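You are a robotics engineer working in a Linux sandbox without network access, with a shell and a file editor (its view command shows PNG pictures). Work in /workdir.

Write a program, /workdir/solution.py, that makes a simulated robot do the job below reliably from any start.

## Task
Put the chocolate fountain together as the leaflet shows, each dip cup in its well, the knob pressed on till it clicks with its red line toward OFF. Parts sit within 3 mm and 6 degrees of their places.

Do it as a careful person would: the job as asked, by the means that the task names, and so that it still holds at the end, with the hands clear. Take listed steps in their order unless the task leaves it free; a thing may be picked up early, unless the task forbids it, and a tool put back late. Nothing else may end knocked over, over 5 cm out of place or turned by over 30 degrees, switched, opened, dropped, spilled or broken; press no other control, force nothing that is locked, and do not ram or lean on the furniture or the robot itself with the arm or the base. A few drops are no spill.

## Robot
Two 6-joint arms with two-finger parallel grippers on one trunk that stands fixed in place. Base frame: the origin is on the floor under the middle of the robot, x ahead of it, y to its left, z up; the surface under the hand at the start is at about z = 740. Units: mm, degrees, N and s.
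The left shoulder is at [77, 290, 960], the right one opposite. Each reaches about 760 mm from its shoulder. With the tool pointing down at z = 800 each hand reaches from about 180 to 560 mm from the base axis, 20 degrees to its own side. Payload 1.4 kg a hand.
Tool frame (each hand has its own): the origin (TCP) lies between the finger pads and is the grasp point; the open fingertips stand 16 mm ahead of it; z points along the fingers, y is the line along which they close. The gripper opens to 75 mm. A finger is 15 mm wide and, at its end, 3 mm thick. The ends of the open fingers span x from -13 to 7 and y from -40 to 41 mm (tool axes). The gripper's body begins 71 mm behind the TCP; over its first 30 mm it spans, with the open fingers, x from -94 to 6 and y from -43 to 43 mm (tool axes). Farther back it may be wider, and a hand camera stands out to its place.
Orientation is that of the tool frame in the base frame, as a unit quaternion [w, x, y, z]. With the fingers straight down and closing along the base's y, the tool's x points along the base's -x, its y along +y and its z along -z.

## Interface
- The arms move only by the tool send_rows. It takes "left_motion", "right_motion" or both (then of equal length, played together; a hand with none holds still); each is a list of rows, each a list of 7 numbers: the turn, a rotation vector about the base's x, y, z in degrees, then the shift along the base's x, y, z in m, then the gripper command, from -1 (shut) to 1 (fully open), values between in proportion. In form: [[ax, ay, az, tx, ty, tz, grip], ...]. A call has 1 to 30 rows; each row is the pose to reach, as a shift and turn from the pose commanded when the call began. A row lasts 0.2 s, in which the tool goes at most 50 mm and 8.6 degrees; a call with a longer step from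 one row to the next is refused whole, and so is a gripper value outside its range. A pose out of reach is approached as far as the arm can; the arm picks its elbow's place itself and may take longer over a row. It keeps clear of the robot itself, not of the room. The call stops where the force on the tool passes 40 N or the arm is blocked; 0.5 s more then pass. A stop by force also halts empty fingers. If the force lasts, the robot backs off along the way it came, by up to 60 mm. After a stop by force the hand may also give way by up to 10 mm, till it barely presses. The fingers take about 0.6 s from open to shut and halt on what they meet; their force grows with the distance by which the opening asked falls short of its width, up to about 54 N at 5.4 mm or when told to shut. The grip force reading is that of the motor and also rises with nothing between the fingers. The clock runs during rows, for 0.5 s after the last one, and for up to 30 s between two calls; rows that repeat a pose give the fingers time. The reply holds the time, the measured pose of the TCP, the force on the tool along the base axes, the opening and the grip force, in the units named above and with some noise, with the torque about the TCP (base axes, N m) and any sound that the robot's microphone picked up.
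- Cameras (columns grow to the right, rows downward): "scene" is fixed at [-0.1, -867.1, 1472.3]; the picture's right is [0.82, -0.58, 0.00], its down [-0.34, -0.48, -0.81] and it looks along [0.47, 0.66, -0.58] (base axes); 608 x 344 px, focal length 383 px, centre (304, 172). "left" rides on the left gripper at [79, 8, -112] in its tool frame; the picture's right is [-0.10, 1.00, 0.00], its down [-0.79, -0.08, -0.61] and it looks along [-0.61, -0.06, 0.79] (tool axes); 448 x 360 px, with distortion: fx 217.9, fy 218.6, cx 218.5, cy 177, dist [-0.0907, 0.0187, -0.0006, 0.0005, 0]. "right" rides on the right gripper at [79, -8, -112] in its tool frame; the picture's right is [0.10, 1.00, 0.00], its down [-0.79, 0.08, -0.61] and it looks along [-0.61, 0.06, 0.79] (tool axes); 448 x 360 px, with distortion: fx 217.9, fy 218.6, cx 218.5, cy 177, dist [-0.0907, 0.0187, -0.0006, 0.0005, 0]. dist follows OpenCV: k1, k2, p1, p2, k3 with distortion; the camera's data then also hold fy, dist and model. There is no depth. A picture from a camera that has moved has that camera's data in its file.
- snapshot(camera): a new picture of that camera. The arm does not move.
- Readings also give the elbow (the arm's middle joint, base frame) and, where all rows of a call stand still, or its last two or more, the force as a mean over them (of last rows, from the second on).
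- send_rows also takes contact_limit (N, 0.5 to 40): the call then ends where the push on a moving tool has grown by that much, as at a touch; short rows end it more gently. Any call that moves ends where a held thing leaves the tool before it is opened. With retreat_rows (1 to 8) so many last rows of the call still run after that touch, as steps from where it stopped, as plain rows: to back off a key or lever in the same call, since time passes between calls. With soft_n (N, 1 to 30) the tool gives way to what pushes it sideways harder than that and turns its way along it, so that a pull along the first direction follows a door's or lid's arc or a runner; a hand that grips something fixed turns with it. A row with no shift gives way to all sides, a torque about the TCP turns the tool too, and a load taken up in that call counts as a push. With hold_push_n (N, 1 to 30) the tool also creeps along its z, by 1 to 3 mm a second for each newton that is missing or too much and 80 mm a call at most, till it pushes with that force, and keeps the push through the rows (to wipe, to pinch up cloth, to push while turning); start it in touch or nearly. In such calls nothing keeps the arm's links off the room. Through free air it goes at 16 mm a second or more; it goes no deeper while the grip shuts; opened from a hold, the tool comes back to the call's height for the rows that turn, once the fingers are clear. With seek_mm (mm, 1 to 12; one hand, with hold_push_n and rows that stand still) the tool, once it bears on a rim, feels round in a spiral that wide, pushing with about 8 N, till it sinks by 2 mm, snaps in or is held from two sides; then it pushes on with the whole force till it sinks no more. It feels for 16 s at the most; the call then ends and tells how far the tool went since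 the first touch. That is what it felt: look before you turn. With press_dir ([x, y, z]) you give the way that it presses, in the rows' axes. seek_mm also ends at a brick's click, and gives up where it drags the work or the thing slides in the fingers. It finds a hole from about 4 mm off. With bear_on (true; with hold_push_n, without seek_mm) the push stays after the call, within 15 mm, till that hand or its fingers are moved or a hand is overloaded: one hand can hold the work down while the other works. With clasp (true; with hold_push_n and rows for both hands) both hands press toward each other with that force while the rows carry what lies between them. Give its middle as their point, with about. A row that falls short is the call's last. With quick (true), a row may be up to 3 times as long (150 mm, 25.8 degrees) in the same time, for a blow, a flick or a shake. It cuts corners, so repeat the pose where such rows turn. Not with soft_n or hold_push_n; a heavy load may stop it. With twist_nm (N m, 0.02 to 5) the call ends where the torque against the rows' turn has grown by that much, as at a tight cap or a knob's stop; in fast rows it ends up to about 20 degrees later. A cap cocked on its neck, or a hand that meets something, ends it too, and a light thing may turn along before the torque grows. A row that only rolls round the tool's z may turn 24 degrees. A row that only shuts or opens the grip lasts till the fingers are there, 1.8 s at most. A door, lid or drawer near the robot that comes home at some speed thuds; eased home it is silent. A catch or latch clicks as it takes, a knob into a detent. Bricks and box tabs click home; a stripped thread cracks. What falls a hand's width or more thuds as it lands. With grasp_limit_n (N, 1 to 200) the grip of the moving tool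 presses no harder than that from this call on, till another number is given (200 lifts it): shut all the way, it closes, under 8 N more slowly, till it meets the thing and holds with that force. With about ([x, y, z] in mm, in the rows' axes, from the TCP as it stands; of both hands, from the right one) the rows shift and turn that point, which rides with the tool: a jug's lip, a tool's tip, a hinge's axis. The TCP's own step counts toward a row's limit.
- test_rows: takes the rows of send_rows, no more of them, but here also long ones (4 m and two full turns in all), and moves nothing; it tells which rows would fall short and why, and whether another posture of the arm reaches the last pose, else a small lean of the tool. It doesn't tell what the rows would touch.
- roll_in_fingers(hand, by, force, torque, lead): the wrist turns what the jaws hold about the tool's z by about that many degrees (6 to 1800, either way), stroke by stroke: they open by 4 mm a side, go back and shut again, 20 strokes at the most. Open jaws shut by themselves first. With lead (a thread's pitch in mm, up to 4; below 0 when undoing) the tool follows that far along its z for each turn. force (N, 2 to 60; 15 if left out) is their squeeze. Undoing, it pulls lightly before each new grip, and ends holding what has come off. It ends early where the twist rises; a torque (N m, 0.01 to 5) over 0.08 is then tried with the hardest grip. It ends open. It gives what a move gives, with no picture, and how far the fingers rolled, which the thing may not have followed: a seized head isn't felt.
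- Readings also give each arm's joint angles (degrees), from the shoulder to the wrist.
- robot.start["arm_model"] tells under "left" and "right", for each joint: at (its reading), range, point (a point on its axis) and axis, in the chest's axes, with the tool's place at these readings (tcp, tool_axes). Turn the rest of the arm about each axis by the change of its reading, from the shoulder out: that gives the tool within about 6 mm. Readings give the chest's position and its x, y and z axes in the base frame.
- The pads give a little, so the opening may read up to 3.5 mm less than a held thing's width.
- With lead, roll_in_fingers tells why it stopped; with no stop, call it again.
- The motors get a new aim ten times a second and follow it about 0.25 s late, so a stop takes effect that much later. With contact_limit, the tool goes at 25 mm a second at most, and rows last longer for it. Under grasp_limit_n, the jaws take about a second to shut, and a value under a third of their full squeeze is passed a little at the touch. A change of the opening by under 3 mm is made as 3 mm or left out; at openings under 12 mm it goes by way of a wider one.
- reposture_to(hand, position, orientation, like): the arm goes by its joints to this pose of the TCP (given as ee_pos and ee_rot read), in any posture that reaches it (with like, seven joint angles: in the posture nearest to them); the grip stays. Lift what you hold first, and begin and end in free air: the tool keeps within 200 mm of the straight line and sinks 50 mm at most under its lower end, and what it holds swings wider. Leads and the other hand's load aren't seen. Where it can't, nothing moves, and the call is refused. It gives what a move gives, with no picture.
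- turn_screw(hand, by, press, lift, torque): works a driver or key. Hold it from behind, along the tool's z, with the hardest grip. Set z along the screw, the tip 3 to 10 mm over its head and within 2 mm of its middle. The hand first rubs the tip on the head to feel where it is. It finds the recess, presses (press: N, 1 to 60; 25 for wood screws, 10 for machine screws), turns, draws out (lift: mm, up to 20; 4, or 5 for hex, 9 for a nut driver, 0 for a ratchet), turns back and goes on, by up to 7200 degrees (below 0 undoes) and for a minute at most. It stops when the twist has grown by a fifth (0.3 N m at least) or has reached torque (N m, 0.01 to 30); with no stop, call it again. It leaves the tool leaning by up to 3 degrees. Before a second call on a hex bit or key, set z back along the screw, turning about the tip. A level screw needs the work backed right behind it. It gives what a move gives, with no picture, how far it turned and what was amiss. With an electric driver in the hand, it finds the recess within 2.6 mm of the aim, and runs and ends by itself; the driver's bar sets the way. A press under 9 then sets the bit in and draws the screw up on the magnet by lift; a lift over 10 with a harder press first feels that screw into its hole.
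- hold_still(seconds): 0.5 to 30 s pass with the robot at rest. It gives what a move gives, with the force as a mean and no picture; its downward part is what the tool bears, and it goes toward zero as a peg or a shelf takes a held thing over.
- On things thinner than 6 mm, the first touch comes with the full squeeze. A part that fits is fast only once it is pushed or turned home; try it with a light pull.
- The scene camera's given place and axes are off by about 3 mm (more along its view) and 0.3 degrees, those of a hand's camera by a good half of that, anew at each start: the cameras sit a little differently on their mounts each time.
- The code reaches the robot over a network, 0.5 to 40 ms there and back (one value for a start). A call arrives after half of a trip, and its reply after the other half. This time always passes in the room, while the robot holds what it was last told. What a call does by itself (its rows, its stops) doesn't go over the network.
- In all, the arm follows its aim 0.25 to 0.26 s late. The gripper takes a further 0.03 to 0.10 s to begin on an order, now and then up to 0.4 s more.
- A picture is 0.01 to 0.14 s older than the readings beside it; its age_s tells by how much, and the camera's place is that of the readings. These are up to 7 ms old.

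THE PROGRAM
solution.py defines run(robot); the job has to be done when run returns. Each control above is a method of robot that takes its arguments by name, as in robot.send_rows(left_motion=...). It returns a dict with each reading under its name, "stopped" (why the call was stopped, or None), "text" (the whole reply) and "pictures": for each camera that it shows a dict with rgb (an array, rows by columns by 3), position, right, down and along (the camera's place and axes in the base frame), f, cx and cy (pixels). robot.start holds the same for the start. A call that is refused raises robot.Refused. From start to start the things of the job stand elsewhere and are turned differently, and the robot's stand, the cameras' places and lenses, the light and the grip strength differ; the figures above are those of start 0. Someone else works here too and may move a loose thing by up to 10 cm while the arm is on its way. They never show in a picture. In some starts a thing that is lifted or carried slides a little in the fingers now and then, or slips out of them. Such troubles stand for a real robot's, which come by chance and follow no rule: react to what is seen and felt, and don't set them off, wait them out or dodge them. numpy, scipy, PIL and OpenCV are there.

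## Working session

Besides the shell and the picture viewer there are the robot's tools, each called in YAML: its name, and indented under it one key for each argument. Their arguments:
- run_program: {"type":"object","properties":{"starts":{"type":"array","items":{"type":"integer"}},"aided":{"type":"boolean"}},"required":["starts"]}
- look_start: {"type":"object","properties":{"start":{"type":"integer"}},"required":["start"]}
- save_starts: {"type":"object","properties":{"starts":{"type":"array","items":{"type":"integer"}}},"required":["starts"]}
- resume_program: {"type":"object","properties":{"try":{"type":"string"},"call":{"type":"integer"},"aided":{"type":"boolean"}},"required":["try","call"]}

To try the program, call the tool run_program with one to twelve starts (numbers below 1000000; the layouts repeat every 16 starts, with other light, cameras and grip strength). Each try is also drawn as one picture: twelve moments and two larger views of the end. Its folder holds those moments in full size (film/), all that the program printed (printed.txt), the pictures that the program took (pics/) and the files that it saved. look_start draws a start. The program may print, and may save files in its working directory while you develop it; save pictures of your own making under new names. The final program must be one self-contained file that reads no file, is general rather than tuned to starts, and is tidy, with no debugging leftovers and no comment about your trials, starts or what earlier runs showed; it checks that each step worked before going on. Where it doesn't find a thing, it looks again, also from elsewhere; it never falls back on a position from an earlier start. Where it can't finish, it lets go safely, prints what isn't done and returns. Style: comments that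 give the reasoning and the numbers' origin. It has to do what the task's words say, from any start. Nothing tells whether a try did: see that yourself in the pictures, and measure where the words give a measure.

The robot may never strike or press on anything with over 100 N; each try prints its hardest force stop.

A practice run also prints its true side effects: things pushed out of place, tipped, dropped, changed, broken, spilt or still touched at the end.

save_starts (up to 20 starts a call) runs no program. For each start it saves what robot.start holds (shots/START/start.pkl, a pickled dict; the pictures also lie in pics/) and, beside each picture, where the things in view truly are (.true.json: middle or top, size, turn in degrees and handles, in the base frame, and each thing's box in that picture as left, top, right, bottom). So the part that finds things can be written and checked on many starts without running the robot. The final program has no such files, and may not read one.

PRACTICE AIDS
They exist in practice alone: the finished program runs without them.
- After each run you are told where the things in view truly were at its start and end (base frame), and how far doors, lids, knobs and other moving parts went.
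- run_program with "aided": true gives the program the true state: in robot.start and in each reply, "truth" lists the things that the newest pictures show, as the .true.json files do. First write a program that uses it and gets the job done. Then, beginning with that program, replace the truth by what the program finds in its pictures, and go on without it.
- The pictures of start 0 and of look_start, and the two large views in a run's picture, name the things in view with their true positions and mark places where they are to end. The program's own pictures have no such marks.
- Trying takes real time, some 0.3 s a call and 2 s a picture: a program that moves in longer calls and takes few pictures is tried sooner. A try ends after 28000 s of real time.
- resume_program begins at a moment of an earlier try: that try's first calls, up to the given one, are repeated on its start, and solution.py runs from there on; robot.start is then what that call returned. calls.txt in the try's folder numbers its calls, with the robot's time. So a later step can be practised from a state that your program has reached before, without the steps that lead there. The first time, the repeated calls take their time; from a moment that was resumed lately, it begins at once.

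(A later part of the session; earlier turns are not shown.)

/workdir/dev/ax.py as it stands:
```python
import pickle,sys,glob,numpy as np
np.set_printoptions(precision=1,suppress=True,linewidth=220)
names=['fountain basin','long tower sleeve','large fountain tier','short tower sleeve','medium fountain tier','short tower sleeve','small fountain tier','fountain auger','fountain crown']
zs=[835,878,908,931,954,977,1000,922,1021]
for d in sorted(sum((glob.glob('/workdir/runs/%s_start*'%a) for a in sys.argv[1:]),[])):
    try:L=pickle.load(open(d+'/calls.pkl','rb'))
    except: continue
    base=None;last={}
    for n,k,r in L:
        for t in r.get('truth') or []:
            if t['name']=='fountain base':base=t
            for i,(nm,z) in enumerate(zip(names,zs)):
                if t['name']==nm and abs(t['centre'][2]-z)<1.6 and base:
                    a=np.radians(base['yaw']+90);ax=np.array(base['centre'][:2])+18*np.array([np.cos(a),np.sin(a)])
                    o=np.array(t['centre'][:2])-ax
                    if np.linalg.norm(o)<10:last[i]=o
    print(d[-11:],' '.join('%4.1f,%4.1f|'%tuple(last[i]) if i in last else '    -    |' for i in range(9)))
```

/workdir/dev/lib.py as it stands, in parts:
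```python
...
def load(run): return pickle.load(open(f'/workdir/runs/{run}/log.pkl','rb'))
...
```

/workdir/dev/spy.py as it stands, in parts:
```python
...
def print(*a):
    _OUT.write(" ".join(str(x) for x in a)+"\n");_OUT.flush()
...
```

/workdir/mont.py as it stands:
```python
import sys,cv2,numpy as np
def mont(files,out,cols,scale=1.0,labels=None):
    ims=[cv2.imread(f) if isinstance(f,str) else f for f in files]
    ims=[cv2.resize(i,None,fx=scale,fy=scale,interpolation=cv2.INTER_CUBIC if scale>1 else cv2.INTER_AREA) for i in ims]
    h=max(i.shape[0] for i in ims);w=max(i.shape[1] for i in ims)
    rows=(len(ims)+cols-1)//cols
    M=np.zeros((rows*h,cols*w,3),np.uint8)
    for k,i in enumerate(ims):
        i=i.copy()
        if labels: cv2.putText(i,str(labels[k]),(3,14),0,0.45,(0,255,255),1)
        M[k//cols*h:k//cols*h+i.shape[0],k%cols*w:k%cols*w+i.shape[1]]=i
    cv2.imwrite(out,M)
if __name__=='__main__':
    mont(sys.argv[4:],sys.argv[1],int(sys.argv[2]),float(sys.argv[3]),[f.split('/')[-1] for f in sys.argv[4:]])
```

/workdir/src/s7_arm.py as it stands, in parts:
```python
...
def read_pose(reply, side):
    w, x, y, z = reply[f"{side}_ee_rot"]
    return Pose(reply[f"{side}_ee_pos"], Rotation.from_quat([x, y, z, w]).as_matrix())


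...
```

run_program:
  starts: [82,83,84,85,87,88,89,90,92,93,94,102]
  aided: true

```text
start 82: the program ran to its end; ended at 633 s after 421 calls; force stops 0; side effects: none; picture: runs/041_start82/film.png
truly, at the start (base frame, mm): fountain base middle [525.0, 80.0, 777.0], turned -90.0 degrees; fountain basin middle [423.0, 385.0, 769.0], turned -85.0 degrees; long tower sleeve middle [553.0, 297.0, 762.0], turned -106.0 degrees; large fountain tier middle [617.0, 441.0, 756.0], turned 97.0 degrees; short tower sleeve middle [677.0, 203.0, 755.0], turned -1.0 degrees; medium fountain tier middle [383.0, -154.0, 756.0], turned 110.0 degrees; short tower sleeve middle [376.0, -14.0, 755.0], turned 134.0 degrees; small fountain tier middle [417.0, -274.0, 756.0], turned 92.0 degrees; fountain auger middle [558.0, -310.0, 864.0], turned -102.0 degrees; fountain crown middle [374.0, 210.0, 753.0], turned -58.0 degrees; pink dip cup middle [426.0, -403.0, 763.0], turned 83.0 degrees; teal dip cup middle [498.0, -172.0, 763.0], turned 85.0 degrees; yellow dip cup middle [551.0, -409.0, 763.0], turned -8.0 degrees; purple dip cup middle [662.0, -74.0, 763.0], turned 21.0 degrees; control knob middle [675.0, 55.0, 749.0], turned 46.0 degrees; auger holder middle [558.0, -310.0, 770.0], turned -102.0 degrees
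truly, at the end (base frame, mm): fountain base middle [525.0, 80.0, 777.0], turned -90.0 degrees; fountain basin middle [543.0, 79.0, 835.0], turned -123.0 degrees; large fountain tier middle [544.0, 79.0, 908.0], turned 58.0 degrees; medium fountain tier middle [544.0, 81.0, 954.0], turned 131.0 degrees; short tower sleeve middle [543.0, 81.0, 977.0], turned 154.0 degrees; small fountain tier middle [544.0, 81.0, 1000.0], turned 134.0 degrees; fountain auger middle [543.0, 80.0, 922.0], turned -64.0 degrees; fountain crown middle [544.0, 81.0, 1021.0], turned -38.0 degrees; pink dip cup middle [485.0, 199.0, 775.0], turned 148.0 degrees; yellow dip cup middle [485.0, -38.0, 775.0], turned 37.0 degrees; purple dip cup middle [564.0, -38.0, 775.0], turned 28.0 degrees; control knob middle [459.0, 80.0, 775.0], turned -90.0 degrees; auger holder middle [557.0, -310.0, 770.0], turned -102.0 degrees

start 83: the program ran to its end; ended at 626 s after 423 calls; force stops 0; side effects: none; picture: runs/041_start83/film.png
truly, at the start (base frame, mm): fountain base middle [498.0, 70.0, 777.0], turned -93.0 degrees; fountain basin middle [384.0, 367.0, 769.0], turned -159.0 degrees; long tower sleeve middle [350.0, 193.0, 762.0], turned 84.0 degrees; large fountain tier middle [579.0, 398.0, 756.0], turned -86.0 degrees; short tower sleeve middle [701.0, 274.0, 755.0], turned 157.0 degrees; medium fountain tier middle [327.0, -197.0, 756.0], turned -34.0 degrees; short tower sleeve middle [324.0, -28.0, 755.0], turned -67.0 degrees; small fountain tier middle [371.0, -447.0, 756.0], turned 114.0 degrees; fountain auger middle [644.0, -286.0, 864.0], turned -102.0 degrees; fountain crown middle [283.0, 99.0, 753.0], turned -56.0 degrees; pink dip cup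 middle [569.0, -434.0, 763.0], turned -94.0 degrees; teal dip cup middle [358.0, -318.0, 763.0], turned -104.0 degrees; yellow dip cup middle [451.0, -237.0, 763.0], turned 34.0 degrees; purple dip cup middle [537.0, -277.0, 763.0], turned -133.0 degrees; control knob middle [532.0, -133.0, 749.0], turned -77.0 degrees; auger holder middle [644.0, -286.0, 770.0], turned -102.0 degrees
truly, at the end (base frame, mm): fountain base middle [498.0, 70.0, 777.0], turned -93.0 degrees; fountain basin middle [516.0, 69.0, 835.0], turned 163.0 degrees; large fountain tier middle [517.0, 70.0, 908.0], turned -124.0 degrees; short tower sleeve middle [517.0, 70.0, 977.0], turned 168.0 degrees; medium fountain tier middle [517.0, 70.0, 954.0], turned 0.0 degrees; small fountain tier middle [517.0, 70.0, 1000.0], turned -153.0 degrees; fountain auger middle [517.0, 70.0, 922.0], turned -64.0 degrees; fountain crown middle [516.0, 70.0, 1021.0], turned -6.0 degrees; pink dip cup middle [465.0, 191.0, 775.0], turned -28.0 degrees; purple dip cup middle [532.0, -48.0, 775.0], turned -110.0 degrees

start 84: the program ran to its end; ended at 604 s after 408 calls; force stops 0; side effects: none; picture: runs/041_start84/film.png
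truly, at the start (base frame, mm): fountain base middle [511.0, -24.0, 777.0], turned -93.0 degrees; fountain basin middle [341.0, 335.0, 769.0], turned -64.0 degrees; long tower sleeve middle [496.0, 280.0, 762.0], turned 61.0 degrees; large fountain tier middle [523.0, 436.0, 756.0], turned 12.0 degrees; short tower sleeve middle [586.0, 262.0, 755.0], turned -94.0 degrees; medium fountain tier middle [393.0, -309.0, 756.0], turned -154.0 degrees; short tower sleeve middle [363.0, -96.0, 755.0], turned -159.0 degrees; small fountain tier middle [344.0, -539.0, 756.0], turned -46.0 degrees; fountain auger middle [676.0, -297.0, 864.0], turned -84.0 degrees; fountain crown middle [342.0, 10.0, 753.0], turned 99.0 degrees; pink dip cup middle [485.0, -536.0, 763.0], turned 8.0 degrees; teal dip cup middle [684.0, -450.0, 763.0], turned -164.0 degrees; yellow dip cup middle [511.0, -272.0, 763.0], turned 84.0 degrees; purple dip cup middle [456.0, -455.0, 763.0], turned 167.0 degrees; control knob middle [323.0, 85.0, 749.0], turned 65.0 degrees
truly, at the end (base frame, mm): fountain base middle [511.0, -24.0, 777.0], turned -93.0 degrees; fountain basin middle [529.0, -25.0, 835.0], turned -131.0 degrees; large fountain tier middle [529.0, -26.0, 908.0], turned -40.0 degrees; short tower sleeve middle [530.0, -26.0, 931.0], turned -126.0 degrees; medium fountain tier middle [530.0, -26.0, 954.0], turned -128.0 degrees; short tower sleeve middle [531.0, -26.0, 977.0], turned -147.0 degrees; small fountain tier middle [530.0, -25.0, 1000.0], turned 32.0 degrees; fountain auger middle [529.0, -25.0, 922.0], turned -52.0 degrees; fountain crown middle [530.0, -25.0, 1021.0], turned 72.0 degrees; pink dip cup middle [478.0, 96.0, 775.0], turned 81.0 degrees; teal dip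 cup middle [558.0, 92.0, 775.0], turned -109.0 degrees; yellow dip cup middle [465.0, -138.0, 775.0], turned 103.0 degrees; purple dip cup middle [545.0, -143.0, 775.0], turned -154.0 degrees; control knob middle [445.0, -20.0, 775.0], turned -92.0 degrees

start 85: the program ran to its end; ended at 548 s after 372 calls; force stops 0; side effects: none; picture: runs/041_start85/film.png
truly, at the start (base frame, mm): fountain base middle [506.0, -70.0, 777.0], turned -90.0 degrees; fountain basin middle [375.0, 205.0, 769.0], turned 100.0 degrees; long tower sleeve middle [566.0, 150.0, 762.0], turned -68.0 degrees; large fountain tier middle [752.0, 290.0, 756.0], turned 6.0 degrees; short tower sleeve middle [392.0, 362.0, 755.0], turned -152.0 degrees; medium fountain tier middle [330.0, -339.0, 756.0], turned -10.0 degrees; short tower sleeve middle [357.0, -174.0, 755.0], turned 140.0 degrees; small fountain tier middle [366.0, -528.0, 756.0], turned 140.0 degrees; fountain auger middle [604.0, -447.0, 864.0], turned -104.0 degrees; fountain crown middle [326.0, 68.0, 753.0], turned -21.0 degrees; pink dip cup middle [493.0, -421.0, 763.0], turned -21.0 degrees; teal dip cup middle [466.0, -535.0, 763.0], turned -168.0 degrees; yellow dip cup middle [438.0, -337.0, 763.0], turned -137.0 degrees; purple dip cup middle [552.0, -298.0, 763.0], turned 39.0 degrees; control knob middle [339.0, -52.0, 749.0], turned -25.0 degrees; auger holder middle [604.0, -447.0, 770.0], turned -104.0 degrees
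truly, at the end (base frame, mm): fountain base middle [506.0, -70.0, 777.0], turned -90.0 degrees; fountain basin middle [524.0, -70.0, 835.0], turned 68.0 degrees; short tower sleeve middle [525.0, -70.0, 977.0], turned 117.0 degrees; medium fountain tier middle [525.0, -70.0, 954.0], turned 65.0 degrees; small fountain tier middle [525.0, -70.0, 1000.0], turned -153.0 degrees; fountain auger middle [525.0, -69.0, 922.0], turned -61.0 degrees; fountain crown middle [525.0, -70.0, 1021.0], turned -49.0 degrees; yellow dip cup middle [465.0, -187.0, 775.0], turned -115.0 degrees; purple dip cup middle [544.0, -188.0, 775.0], turned 51.0 degrees; auger holder middle [602.0, -447.0, 770.0], turned -104.0 degrees

start 87: the program ran to its end; ended at 585 s after 407 calls; force stops 0; side effects: none; picture: runs/041_start87/film.png
truly, at the start (base frame, mm): fountain base middle [511.0, 23.0, 777.0], turned -97.0 degrees; fountain basin middle [393.0, 420.0, 769.0], turned 66.0 degrees; long tower sleeve middle [713.0, 255.0, 762.0], turned -4.0 degrees; large fountain tier middle [664.0, 402.0, 756.0], turned 46.0 degrees; short tower sleeve middle [417.0, 272.0, 755.0], turned -115.0 degrees; medium fountain tier middle [367.0, -225.0, 756.0], turned 106.0 degrees; short tower sleeve middle [334.0, -54.0, 755.0], turned 167.0 degrees; small fountain tier middle [298.0, -379.0, 756.0], turned -134.0 degrees; fountain auger middle [588.0, -248.0, 864.0], turned -93.0 degrees; fountain crown middle [322.0, 191.0, 753.0], turned -96.0 degrees; pink dip cup middle [445.0, -371.0, 763.0], turned 93.0 degrees; teal dip cup middle [445.0, -440.0, 763.0], turned -84.0 degrees; yellow dip cup middle [623.0, -366.0, 763.0], turned -56.0 degrees; purple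 dip cup middle [497.0, -205.0, 763.0], turned 153.0 degrees; control knob middle [302.0, 49.0, 749.0], turned -52.0 degrees; auger holder middle [588.0, -248.0, 770.0], turned -93.0 degrees
truly, at the end (base frame, mm): fountain base middle [511.0, 23.0, 777.0], turned -97.0 degrees; fountain basin middle [530.0, 20.0, 835.0], turned 15.0 degrees; medium fountain tier middle [529.0, 20.0, 954.0], turned 128.0 degrees; short tower sleeve middle [530.0, 20.0, 977.0], turned -172.0 degrees; small fountain tier middle [530.0, 20.0, 1000.0], turned -32.0 degrees; fountain auger middle [529.0, 20.0, 922.0], turned -66.0 degrees; fountain crown middle [530.0, 20.0, 1021.0], turned -55.0 degrees; teal dip cup middle [567.0, 134.0, 775.0], turned 22.0 degrees

start 88: the program ran to its end; ended at 686 s after 445 calls; force stops 0; side effects: none; picture: runs/041_start88/film.png
truly, at the start (base frame, mm): fountain base middle [492.0, 100.0, 777.0], turned -91.0 degrees; fountain basin middle [404.0, 398.0, 769.0], turned -118.0 degrees; long tower sleeve middle [293.0, 108.0, 762.0], turned -96.0 degrees; large fountain tier middle [664.0, 353.0, 756.0], turned 10.0 degrees; short tower sleeve middle [536.0, 551.0, 755.0], turned 1.0 degrees; medium fountain tier middle [316.0, -119.0, 756.0], turned 68.0 degrees; short tower sleeve middle [299.0, 3.0, 755.0], turned -81.0 degrees; small fountain tier middle [340.0, -304.0, 756.0], turned 59.0 degrees; fountain auger middle [519.0, -242.0, 864.0], turned -90.0 degrees; fountain crown middle [338.0, 232.0, 753.0], turned 142.0 degrees; pink dip cup middle [438.0, -458.0, 763.0], turned 20.0 degrees; teal dip cup middle [672.0, -255.0, 763.0], turned -142.0 degrees; yellow dip cup middle [543.0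, -372.0, 763.0], turned -130.0 degrees; purple dip cup middle [565.0, -121.0, 763.0], turned 80.0 degrees; control knob middle [359.0, 99.0, 749.0], turned -98.0 degrees; auger holder middle [519.0, -242.0, 770.0], turned -90.0 degrees
truly, at the end (base frame, mm): fountain base middle [492.0, 100.0, 777.0], turned -91.0 degrees; fountain basin middle [510.0, 100.0, 835.0], turned -157.0 degrees; large fountain tier middle [511.0, 100.0, 908.0], turned -18.0 degrees; short tower sleeve middle [511.0, 101.0, 977.0], turned -47.0 degrees; medium fountain tier middle [510.0, 100.0, 954.0], turned 103.0 degrees; small fountain tier middle [511.0, 101.0, 1000.0], turned 51.0 degrees; fountain auger middle [510.0, 101.0, 922.0], turned -67.0 degrees; fountain crown middle [511.0, 100.0, 1021.0], turned 169.0 degrees; pink dip cup middle [455.0, 219.0, 775.0], turned 91.0 degrees; yellow dip cup middle [451.0, -17.0, 775.0], turned -84.0 degrees; purple dip cup middle [529.0, -18.0, 775.0], turned 92.0 degrees; control knob middle [426.0, 101.0, 775.0], turned -91.0 degrees; auger holder middle [518.0, -241.0, 770.0], turned -90.0 degrees

start 89: the program ran to its end; ended at 623 s after 412 calls; force stops 0; side effects: none; picture: runs/041_start89/film.png
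truly, at the start (base frame, mm): fountain base middle [505.0, -94.0, 777.0], turned -91.0 degrees; fountain basin middle [345.0, 321.0, 769.0], turned -94.0 degrees; long tower sleeve middle [441.0, 164.0, 762.0], turned -115.0 degrees; large fountain tier middle [592.0, 268.0, 756.0], turned 167.0 degrees; short tower sleeve middle [358.0, 120.0, 755.0], turned 61.0 degrees; medium fountain tier middle [334.0, -244.0, 756.0], turned -172.0 degrees; short tower sleeve middle [565.0, -348.0, 755.0], turned -68.0 degrees; small fountain tier middle [689.0, -502.0, 756.0], turned -18.0 degrees; fountain auger middle [675.0, -386.0, 864.0], turned -80.0 degrees; fountain crown middle [470.0, 259.0, 753.0], turned -92.0 degrees; pink dip cup middle [460.0, -519.0, 763.0], turned 63.0 degrees; teal dip cup middle [374.0, -530.0, 763.0], turned -69.0 degrees; yellow dip cup middle [470.0, -315.0, 763.0], turned -101.0 degrees; purple dip cup middle [420.0, -420.0, 763.0], turned -12.0 degrees; control knob middle [294.0, -14.0, 749.0], turned -144.0 degrees
truly, at the end (base frame, mm): fountain base middle [505.0, -94.0, 777.0], turned -91.0 degrees; fountain basin middle [523.0, -94.0, 835.0], turned -174.0 degrees; large fountain tier middle [524.0, -95.0, 908.0], turned 146.0 degrees; medium fountain tier middle [524.0, -95.0, 954.0], turned 177.0 degrees; short tower sleeve middle [524.0, -95.0, 977.0], turned -43.0 degrees; small fountain tier middle [525.0, -95.0, 1000.0], turned 19.0 degrees; fountain auger middle [523.0, -94.0, 922.0], turned -50.0 degrees; fountain crown middle [525.0, -95.0, 1021.0], turned -127.0 degrees; pink dip cup middle [468.0, 25.0, 775.0], turned 132.0 degrees; yellow dip cup middle [464.0, -211.0, 775.0], turned -86.0 degrees; purple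 dip cup middle [543.0, -212.0, 775.0], turned 18.0 degrees; control knob middle [439.0, -93.0, 775.0], turned -89.0 degrees

start 90: the program ran to its end; ended at 550 s after 367 calls; force stops 0; side effects: none; picture: runs/041_start90/film.png
truly, at the start (base frame, mm): fountain base middle [500.0, 19.0, 777.0], turned -86.0 degrees; fountain basin middle [371.0, 361.0, 769.0], turned 24.0 degrees; long tower sleeve middle [530.0, 226.0, 762.0], turned -98.0 degrees; large fountain tier middle [628.0, 413.0, 756.0], turned -172.0 degrees; short tower sleeve middle [604.0, 263.0, 755.0], turned -12.0 degrees; medium fountain tier middle [398.0, -227.0, 756.0], turned -140.0 degrees; short tower sleeve middle [331.0, 7.0, 755.0], turned -63.0 degrees; small fountain tier middle [362.0, -371.0, 756.0], turned 93.0 degrees; fountain auger middle [587.0, -293.0, 864.0], turned -88.0 degrees; fountain crown middle [352.0, 140.0, 753.0], turned -79.0 degrees; pink dip cup middle [732.0, -294.0, 763.0], turned -168.0 degrees; teal dip cup middle [506.0, -387.0, 763.0], turned 99.0 degrees; yellow dip cup middle [643.0, -393.0, 763.0], turned 79.0 degrees; purple dip cup middle [571.0, -195.0, 763.0], turned -88.0 degrees; control knob middle [343.0, -127.0, 749.0], turned -84.0 degrees; auger holder middle [587.0, -293.0, 770.0], turned -88.0 degrees
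truly, at the end (base frame, mm): fountain base middle [500.0, 19.0, 777.0], turned -86.0 degrees; fountain basin middle [518.0, 20.0, 835.0], turned -8.0 degrees; large fountain tier middle [519.0, 19.0, 908.0], turned 144.0 degrees; medium fountain tier middle [519.0, 19.0, 954.0], turned -114.0 degrees; short tower sleeve middle [518.0, 19.0, 977.0], turned -43.0 degrees; small fountain tier middle [518.0, 20.0, 1000.0], turned 176.0 degrees; fountain auger middle [519.0, 20.0, 922.0], turned -53.0 degrees; fountain crown middle [517.0, 20.0, 1021.0], turned -90.0 degrees; pink dip cup middle [452.0, 133.0, 775.0], turned -173.0 degrees; teal dip cup middle [530.0, 139.0, 775.0], turned 167.0 degrees; yellow dip cup middle [469.0, -102.0, 775.0], turned 106.0 degrees; purple dip cup middle [549.0, -96.0, 775.0], turned -77.0 degrees; control knob middle [434.0, 14.0, 775.0], turned -87.0 degrees; auger holder middle [586.0, -293.0, 770.0], turned -88.0 degrees

start 92: the program ran to its end; ended at 565 s after 381 calls; force stops 0; side effects: none; picture: runs/041_start92/film.png
truly, at the start (base frame, mm): fountain base middle [489.0, -104.0, 777.0], turned -92.0 degrees; fountain basin middle [376.0, 250.0, 769.0], turned 164.0 degrees; long tower sleeve middle [517.0, 122.0, 762.0], turned -78.0 degrees; large fountain tier middle [656.0, 259.0, 756.0], turned 63.0 degrees; short tower sleeve middle [623.0, 121.0, 755.0], turned -180.0 degrees; medium fountain tier middle [524.0, -336.0, 756.0], turned -93.0 degrees; short tower sleeve middle [336.0, -261.0, 755.0], turned 24.0 degrees; small fountain tier middle [344.0, -470.0, 756.0], turned 14.0 degrees; fountain auger middle [582.0, -469.0, 864.0], turned -92.0 degrees; fountain crown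 middle [341.0, -113.0, 753.0], turned 21.0 degrees; pink dip cup middle [382.0, -596.0, 763.0], turned -85.0 degrees; teal dip cup middle [745.0, -422.0, 763.0], turned 24.0 degrees; yellow dip cup middle [475.0, -584.0, 763.0], turned -1.0 degrees; purple dip cup middle [419.0, -343.0, 763.0], turned -24.0 degrees; control knob middle [620.0, -98.0, 749.0], turned -105.0 degrees; auger holder middle [582.0, -469.0, 770.0], turned -92.0 degrees
truly, at the end (base frame, mm): fountain base middle [489.0, -104.0, 777.0], turned -92.0 degrees; fountain basin middle [507.0, -105.0, 835.0], turned 132.0 degrees; large fountain tier middle [507.0, -106.0, 908.0], turned 24.0 degrees; medium fountain tier middle [508.0, -106.0, 954.0], turned -65.0 degrees; short tower sleeve middle [508.0, -106.0, 977.0], turned 1.0 degrees; small fountain tier middle [507.0, -106.0, 1000.0], turned 78.0 degrees; fountain auger middle [506.0, -106.0, 922.0], turned -51.0 degrees; fountain crown middle [507.0, -106.0, 1021.0], turned -2.0 degrees; teal dip cup middle [534.0, 12.0, 775.0], turned 27.0 degrees; yellow dip cup middle [445.0, -220.0, 775.0], turned 45.0 degrees; purple dip cup middle [525.0, -223.0, 775.0], turned -7.0 degrees; auger holder middle [580.0, -469.0, 770.0], turned -92.0 degrees

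start 93: the program ran to its end; ended at 561 s after 374 calls; force stops 0; side effects: none; picture: runs/041_start93/film.png
truly, at the start (base frame, mm): fountain base middle [507.0, 32.0, 777.0], turned -100.0 degrees; fountain basin middle [349.0, 380.0, 769.0], turned -125.0 degrees; long tower sleeve middle [731.0, 255.0, 762.0], turned 131.0 degrees; large fountain tier middle [544.0, 405.0, 756.0], turned -73.0 degrees; short tower sleeve middle [628.0, 265.0, 755.0], turned -76.0 degrees; medium fountain tier middle [327.0, -171.0, 756.0], turned -176.0 degrees; short tower sleeve middle [297.0, -56.0, 755.0], turned -33.0 degrees; small fountain tier middle [405.0, -345.0, 756.0], turned 8.0 degrees; fountain auger middle [612.0, -347.0, 864.0], turned -92.0 degrees; fountain crown middle [345.0, 189.0, 753.0], turned 4.0 degrees; pink dip cup middle [594.0, -191.0, 763.0], turned -97.0 degrees; teal dip cup middle [621.0, -475.0, 763.0], turned 131.0 degrees; yellow dip cup middle [470.0, -236.0, 763.0], turned -92.0 degrees; purple dip cup middle [521.0, -349.0, 763.0], turned 38.0 degrees; control knob middle [367.0, 50.0, 749.0], turned 82.0 degrees
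truly, at the end (base frame, mm): fountain base middle [507.0, 32.0, 777.0], turned -100.0 degrees; fountain basin middle [525.0, 29.0, 835.0], turned -176.0 degrees; long tower sleeve middle [525.0, 29.0, 878.0], turned 94.0 degrees; large fountain tier middle [525.0, 29.0, 908.0], turned -115.0 degrees; short tower sleeve middle [526.0, 29.0, 931.0], turned -98.0 degrees; medium fountain tier middle [526.0, 28.0, 954.0], turned -143.0 degrees; short tower sleeve middle [525.0, 28.0, 977.0], turned -5.0 degrees; small fountain tier middle [525.0, 29.0, 1000.0], turned 30.0 degrees; fountain auger middle [524.0, 28.0, 922.0], turned -51.0 degrees; fountain crown middle [525.0, 29.0, 1021.0], turned 37.0 degrees; pink dip cup middle [488.0, 156.0, 775.0], turned -50.0 degrees; yellow dip cup middle [447.0, -77.0, 775.0], turned -72.0 degrees; purple dip cup middle [526.0, -90.0, 775.0], turned 68.0 degrees; control knob middle [442.0, 44.0, 775.0], turned -100.0 degrees; auger holder middle [610.0, -347.0, 770.0], turned -91.0 degrees

start 94: the program ran to its end; ended at 590 s after 385 calls; force stops 0; side effects: none; picture: runs/041_start94/film.png
truly, at the start (base frame, mm): fountain base middle [514.0, -26.0, 777.0], turned -97.0 degrees; fountain basin middle [391.0, 342.0, 769.0], turned -107.0 degrees; long tower sleeve middle [564.0, 197.0, 762.0], turned -17.0 degrees; large fountain tier middle [589.0, 318.0, 756.0], turned -105.0 degrees; short tower sleeve middle [423.0, 192.0, 755.0], turned -54.0 degrees; medium fountain tier middle [322.0, -304.0, 756.0], turned -39.0 degrees; short tower sleeve middle [322.0, -36.0, 755.0], turned 142.0 degrees; small fountain tier middle [324.0, -491.0, 756.0], turned 103.0 degrees; fountain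 auger middle [564.0, -357.0, 864.0], turned -86.0 degrees; fountain crown middle [321.0, 183.0, 753.0], turned 93.0 degrees; pink dip cup middle [473.0, -358.0, 763.0], turned -20.0 degrees; teal dip cup middle [567.0, -483.0, 763.0], turned -140.0 degrees; yellow dip cup middle [440.0, -485.0, 763.0], turned -67.0 degrees; purple dip cup middle [510.0, -264.0, 763.0], turned 25.0 degrees; control knob middle [350.0, 76.0, 749.0], turned -81.0 degrees; auger holder middle [564.0, -357.0, 770.0], turned -86.0 degrees
truly, at the end (base frame, mm): fountain base middle [453.0, -59.0, 777.0], turned -96.0 degrees; fountain basin middle [472.0, -61.0, 835.0], turned -155.0 degrees; large fountain tier middle [472.0, -61.0, 908.0], turned -152.0 degrees; medium fountain tier middle [473.0, -62.0, 954.0], turned 33.0 degrees; short tower sleeve middle [473.0, -62.0, 977.0], turned 158.0 degrees; small fountain tier middle [472.0, -61.0, 1000.0], turned -170.0 degrees; fountain auger middle [472.0, -62.0, 922.0], turned -48.0 degrees; fountain crown middle [472.0, -61.0, 1021.0], turned 62.0 degrees; pink dip cup middle [426.0, 64.0, 775.0], turned 33.0 degrees; teal dip cup middle [505.0, 56.0, 775.0], turned -80.0 degrees; yellow dip cup middle [402.0, -172.0, 775.0], turned -20.0 degrees; purple dip cup middle [480.0, -179.0, 775.0], turned 99.0 degrees; control knob middle [387.0, -52.0, 775.0], turned -97.0 degrees; auger holder middle [562.0, -357.0, 770.0], turned -86.0 degrees

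start 102: the program ran to its end; ended at 646 s after 432 calls; force stops 0; side effects: none; picture: runs/041_start102/film.png
truly, at the start (base frame, mm): fountain base middle [563.0, -4.0, 777.0], turned 91.0 degrees; fountain basin middle [493.0, 361.0, 769.0], turned 122.0 degrees; long tower sleeve middle [490.0, 210.0, 762.0], turned -94.0 degrees; large fountain tier middle [680.0, 279.0, 756.0], turned -180.0 degrees; short tower sleeve middle [424.0, 181.0, 755.0], turned 13.0 degrees; medium fountain tier middle [420.0, -258.0, 756.0], turned -90.0 degrees; short tower sleeve middle [424.0, -98.0, 755.0], turned 85.0 degrees; small fountain tier middle [461.0, -388.0, 756.0], turned -179.0 degrees; fountain auger middle [651.0, -392.0, 864.0], turned -88.0 degrees; fountain crown middle [349.0, 159.0, 753.0], turned -107.0 degrees; pink dip cup middle [561.0, -387.0, 763.0], turned -82.0 degrees; teal dip cup middle [456.0, -505.0, 763.0], turned -2.0 degrees; yellow dip cup middle [522.0, -267.0, 763.0], turned -126.0 degrees; purple dip cup middle [618.0, -229.0, 763.0], turned 104.0 degrees; control knob middle [389.0, -154.0, 749.0], turned -4.0 degrees; auger holder middle [651.0, -392.0, 770.0], turned -88.0 degrees
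truly, at the end (base frame, mm): fountain base middle [563.0, -4.0, 777.0], turned 91.0 degrees; fountain basin middle [546.0, -4.0, 835.0], turned 81.0 degrees; large fountain tier middle [546.0, -4.0, 908.0], turned 150.0 degrees; medium fountain tier middle [547.0, -4.0, 954.0], turned -66.0 degrees; small fountain tier middle [549.0, -3.0, 1000.0], turned -136.0 degrees; fountain auger middle [547.0, -5.0, 922.0], turned -45.0 degrees; fountain crown middle [549.0, -4.0, 1021.0], turned -134.0 degrees; pink dip cup middle [605.0, -121.0, 775.0], turned -54.0 degrees; teal dip cup middle [526.0, -122.0, 775.0], turned 46.0 degrees; yellow dip cup middle [601.0, 115.0, 775.0], turned -108.0 degrees; purple dip cup middle [521.0, 114.0, 775.0], turned 126.0 degrees
```

```bash
cd /workdir/dev; export OMP_NUM_THREADS=1 OPENBLAS_NUM_THREADS=1; python3 sm.py 041; grep -h "  true" ../runs/041_*/out.txt | cut -c1-70 | tr '\n' ';'; python3 ax.py 041
```

```text
041_start102: 433 calls 646s | knob yaw 0.0 base moved [0. 0.] 0 | off: ['small  [-4 -1  0] t0', 'crown [-4  0  0] t0', 'short  [-3  0  0] t0']
  knob: 7 strokes
  yellow cup: 2 downs
  auger: 25 sinks
041_start82: 422 calls 633s | knob yaw 0.0 base moved [0. 0.] 0 | off: []
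  knob: 8 strokes
  small tier: 5 dips
041_start83: 424 calls 626s | knob yaw 1.0 base moved [0. 0.] 0 | off: []
  knob: 3 strokes; VACANT knob 0.20748444554593065; UNABLE it has gone from between the fingers
  purple cup: 4 dips; 2 downs
  short sleeve: 3 dips
041_start84: 409 calls 604s | knob yaw 1.0 base moved [0. 0.] 0 | off: []
  knob: 3 strokes
  teal cup: VACANT teal cup 0.14419304467202265; UNABLE it has gone from between the fingers; MISSING ['teal cup']
  crown: 2 downs
041_start85: 373 calls 548s | knob yaw -1.0 base moved [0. 0.] 0 | off: []
  knob: 8 strokes
041_start87: 408 calls 585s | knob yaw -1.0 base moved [0. 0.] 0 | off: ['pink c [2 0 0] t0', 'teal c [ 2 -1  0] t0']
  knob: 9 strokes
  pink cup: VACANT pink cup 0.049488171741288986; UNABLE it has gone from between the fingers; MISSING ['pink cup']
  auger: 20 sinks
041_start88: 446 calls 686s | knob yaw 0.0 base moved [0. 0.] 0 | off: []
  knob: 4 strokes
  pink cup: VACANT pink cup 0.35379876834851093; UNABLE it has gone from between the fingers; MISSING ['pink cup']
  basin: STOP stopped in row 4 (left hand): the held thing left the t; UNABLE the arm was stopped on its way; DROPPED from [404.1 406.1 764.5] [([396.0, 395.0, 769.0], 0); MISSING ['basin']
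  auger: 21 sinks
041_start89: 413 calls 623s | knob yaw 2.0 base moved [0. 0.] 0 | off: []
  knob: 22 strokes
  crown: 3 dips; 3 downs
041_start90: 368 calls 550s | knob yaw -1.0 base moved [0. 0.] 0 | off: []
  knob: 3 strokes
041_start92: 382 calls 565s | knob yaw 0.0 base moved [0. 0.] 0 | off: []
  knob: 5 strokes
  auger: 19 sinks
041_start93: 375 calls 561s | knob yaw 0.0 base moved [0. 0.] 0 | off: []
  knob: 10 strokes
  long sleeve: [174] {'the left forearm leant on something, up to 10 N': ''}
041_start94: 386 calls 590s | knob yaw -1.0 base moved [-61. -33.] 1 | off: ['medium [ 2 -1  0] t0', 'short  [ 2 -1  0] t0']
  knob: 5 strokes; UNABLE the base is not where it was seen; MISSING []; MOVED base 0.15768323084623354
  true -3.7 (np.float64(180.941627938974), np.float64(2.56291527890677;  true -1.0 (np.float64(178.28595522366118), np.float64(2.553208829472;  true -0.1 (np.float64(226.87354441124523), np.float64(1.463737059294;  true 0.5 (np.float64(102.09076526186838), np.float64(0.8155895725912;  true -1.3 (np.float64(246.014379322519), np.float64(1.22141797898793;  true 2.1 (np.float64(152.25434788495318), np.float64(1.2177348265573;  true 1.3 (np.float64(127.88381181866106), np.float64(1.2636669992601;  true 0.6 (np.float64(81.6912879386502), np.float64(1.240785590470386;  true -2.0 (np.float64(38.772341873761945), np.float64(1.432777822922;  true 2.8 (np.float64(95.44866593627465), np.float64(1.23439819578402;  true 3.1 (np.float64(72.16515975484205), np.float64(0.61354717881401;  true 0.2 (np.float64(75.07586624441947), np.float64(0.61028780195172;  true 3.8 (np.float64(256.82688274167623), np.float64(0.9454505093850;  true 0.7 (np.float64(259.85874042220433), np.float64(0.9497991632894;  true -0.5 (np.float64(99.57667375669803), np.float64(1.2535000760468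;41_start102  1.0, 0.3|  1.0, 0.3|  1.0, 0.3|  1.0, 0.3|  2.0, 0.3|  3.0, 0.3|  4.0, 1.3|  2.0,-0.7|  4.0, 0.3|
041_start82  0.0,-1.0|  0.0,-1.0|  1.0,-1.0|  1.0, 0.0|  1.0, 1.0|  0.0, 1.0|  1.0, 1.0|  0.0, 0.0|  1.0, 1.0|
041_start83  0.0,-0.1|  0.0,-0.1|  1.0, 0.9|  1.0, 0.9|  1.0, 0.9|  1.0, 0.9|  1.0, 0.9|  1.0, 0.9|  0.0, 0.9|
041_start84  0.0,-0.1|  0.0,-1.1|  0.0,-1.1|  1.0,-1.1|  1.0,-1.1|  2.0,-1.1|  1.0,-0.1|  0.0,-0.1|  1.0,-0.1|
041_start85  0.0, 0.0| -1.0, 0.0| -1.0, 0.0|  0.0, 0.0|  1.0, 0.0|  1.0, 0.0|  1.0, 0.0|  1.0, 1.0|  1.0, 0.0|
041_start87  1.1,-0.8|  1.1,-0.8|  1.1, 0.2|  0.1, 0.2|  0.1,-0.8|  1.1,-0.8|  1.1,-0.8|  0.1,-0.8|  1.1,-0.8|
041_start88  0.0, 0.3|  0.0, 0.3|  1.0, 0.3|  0.0, 0.3|  0.0, 0.3|  1.0, 1.3|  1.0, 1.3|  0.0, 1.3|  1.0, 0.3|
041_start89  0.0, 0.3|  1.0,-0.7|  1.0,-0.7|  0.0,-0.7|  1.0,-0.7|  1.0,-0.7|  2.0,-0.7|  0.0, 0.3|  2.0,-0.7|
041_start90  0.0,-0.3|  0.0,-0.3|  1.0,-1.3|  0.0,-1.3|  1.0,-1.3|  0.0,-1.3|  0.0,-0.3|  1.0,-0.3| -1.0,-0.3|
041_start92  0.0,-0.4|  0.0,-1.4|  0.0,-1.4|  0.0,-1.4|  1.0,-1.4|  1.0,-1.4|  0.0,-1.4| -1.0,-1.4|  0.0,-1.4|
041_start93  0.3, 0.1|  0.3, 0.1|  0.3, 0.1|  1.3, 0.1|  1.3,-0.9|  0.3,-0.9|  0.3, 0.1| -0.7,-0.9|  0.3, 0.1|
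041_start94  1.1,-0.1|  1.1,-0.1|  1.1,-0.1|  1.1,-1.1|  2.1,-1.1|  2.1,-1.1|  1.1,-0.1|  1.1,-1.1|  1.1,-0.1|
```

```bash
cd /workdir; sed -n '/^@ 6/,/^@ 7/p' runs/041_start93/out.txt | grep -v "jump?" | sed -E 's/nudge \[[^]]*\]//' | cut -c1-170; grep counter runs/041_start93/out.txt runs/037_start77/out.txt; grep -l "leant" runs/0[2-4]*/out.txt; cd dev; cat > z30.py <<'EOF'
from lib import *
d=glob.glob('../runs/%s'%sys.argv[1])[0];L=pickle.load(open(d+'/calls.pkl','rb'));side=sys.argv[4]
for i in range(int(sys.argv[2]),int(sys.argv[3])):
    n,k,r=L[i]
    if side+'_ee_pos' in r:
        P=read_pose(r,side);print(i,len(k.get(side+'_motion',[])),P.p.round(),'tilt %.0f'%np.degrees(np.arccos(-P.R[2,2])),'q',np.array(r[side+'_joint angles']),'elbow',r[side+'_elbow'],r[side+'_force'])
        if 'leant' in r['text']:print(r['text'][:900])
EOF
python3 z30.py 041_start93 166 180 left
```

```text
@ 6 call 163
long sleeve 272.5
  direct 15.3 take [      7.7 1000000. ] leave [5.5 6.2]
  plan 15.3 left [ 51.6   8.7 333.3] None
  sightings []
  #165 l0.83 base 0.00 rest [-0.4 -0.6 -0.4] | long s 0.83/100  seat [ 164.2  260.6 -116. ] lean 0.0 | err [0.3 2.1 0. ] tilt 0 
  settle 2 [1.4 1.  1.4] [-0.3  0.4 -0. ]
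  #168 l0.70 base 0.00 rest [-0.2 -0.  -0.1] | long s 0.89/74  seat [ 164.4  260.1 -116. ] lean 0.0 | err [0.6 1.6 0. ] tilt 0 
  settle 2 [ 0.  -1.1 -0.9] [-0.1  0.   0.1]
  gap 40.0 54.7
  local [-2.6  0.  -0.2] [-0.8  0.  -0.6]
  JUMP
  #173 l0.87 base 0.00 rest [2.6 0.7 2.5] | long s 1.00/42  seat [ 160.   261.  -102.1] lean 4.1 | err [ 1.   1.3 -2.2] tilt 1 
  [174] {'the left forearm leant on something, up to 10 N': ''}
  #175 l0.77 base 0.00 rest [0.4 0.4 0.4] | long s 1.00/42  seat [ 1.3  0.8 23.6] lean 0.4 | err [ 0.4 -0.6  0.6] tilt 2 
  #177 l0.79 base 0.87 rest [-0.2  0.5  0.3] | long s 1.00/41  seat [ 0.4 -0.9 14.4] lean 0.3 | err [ 1.  -0.8  0.4] tilt 2 
  #179 l0.75 base 0.89 rest [-0.3  0.2  0.3] | long s 0.94/41  seat [-1.1 -0.1 12.4] lean 0.2 | err [0.7 0.1 0.4] tilt 2 
  dip [ 0. -0.] [-0.6  0.8  9.4] [0.8 0.2 1.5] [-0.3, 0.2, 0.7]
  #183 l0.74 base 0.83 rest [-0.3  0.3  0.3] | long s 0.99/41  seat [0.3 0.1 1.3] lean 0.2 | err [-0.1 -0.1  0.3] tilt 3 
  down [0.3 0.1 1.3] [1.1, -1.3, 1.0]
  check 0.86 [ 0.3 -0.3  0.4] 0.6
  #186 l0.80 base 1.00 rest [-0.1  0.5  0.4] | long s 0.87/97  seat [ 0.3 -0.2  0.3] lean 0.2 | err [ 0.1 -0.4  0.3] tilt 0 
@ 7 call 186
runs/041_start93/out.txt:counter 739.0
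runs/037_start77/out.txt:counter 691.0
runs/033_start43/out.txt
runs/033_start45/out.txt
runs/041_start93/out.txt
166 8 [728. 254. 788.] tilt 55 q [  6.2  69.    0.   56.5   0.1 101.3   8.9] elbow [325.2, 271.2, 1054.9] [7.7, -0.8, -1.4]
167 3 [726. 255. 783.] tilt 55 q [  6.   69.3   0.   56.6   0.3 101.    8.6] elbow [324.9, 272.0, 1052.9] [-5.3, 0.3, 2.4]
169 3 [727. 253. 783.] tilt 55 q [  6.2  69.2   0.   57.   -0.6 101.1   8.6] elbow [325.0, 271.1, 1054.2] [2.0, 0.5, 0.0]
170 3 [725. 253. 780.] tilt 54 q [  6.3  69.1   0.   57.3  -0.2 101.1   8.7] elbow [325.0, 271.1, 1054.2] [3.9, -1.1, -4.6]
171 1 [724. 254. 779.] tilt 54 q [  6.2  69.2   0.   57.3   0.2 101.    8.7] elbow [325.0, 271.1, 1054.2] [2.1, -0.3, 0.5]
172 4 [721. 254. 796.] tilt 53 q [  6.1  67.    0.   56.9   3.8 101.    8.7] elbow [322.1, 272.0, 1062.9] [6.0, -1.0, -3.9]
174 23 [516.  26. 920.] tilt 56 q [ 31.5  24.7   0.  104.5  -5.1  92.8   3.4] elbow [170.9, 231.9, 1199.9] [4.5, -2.6, -1.1]
clock: 292.0
left_ee_pos: [516.5, 26.5, 919.7]
left_ee_rot: [0.452, 0.204, 0.86, -0.12]
left_force: [4.5, -2.6, -1.1]
left_moment: [0.03, 0.06, 0.07]
left_finger_gap: 40.0
left_gripper_force: 54.8
left_joint angles: [31.5, 24.7, 0.0, 104.5, -5.1, 92.8, 3.4]
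left_elbow: [170.9, 231.9, 1199.9]
right_ee_pos: [289.6, -470.6, 1045.5]
right_ee_rot: [0.149, 0.303, 0.941, -0.03]
right_force: [0.5, 0.6, -0.1]
right_moment: [-0.01, 0.0, -0.04]
right_finger_gap: 59.9
right_gripper_force: 0.1
right_joint angles: [-37.8, -1.6, 0.0, 90.7, 73.7, 87.5, -1.8]
right_elbow: [70.1, -308.0, 1224.2]
left joints allow a turn about the tool's z of: [120.0, -110.0]
the left forearm leant on something, up to 10 N
chest position: [-0.0, 0.0, 960.1]
chest axes: [[1.0, 0.0, 0.0], [0.0, 1.0, 0.0], [0.0, 0.0, 1.0]]
176 3 [515.  25. 910.] tilt 57 q [ 31.7  25.4   0.  106.7  -8.7  92.8   3.4] elbow [172.9, 229.9, 1199.0] [0.2, 0.5, 0.4]
178 3 [514.  26. 907.] tilt 56 q [ 31.7  25.4   0.  107.1  -8.9  92.8   3.4] elbow [173.2, 230.0, 1197.8] [0.0, -0.4, 0.5]
```

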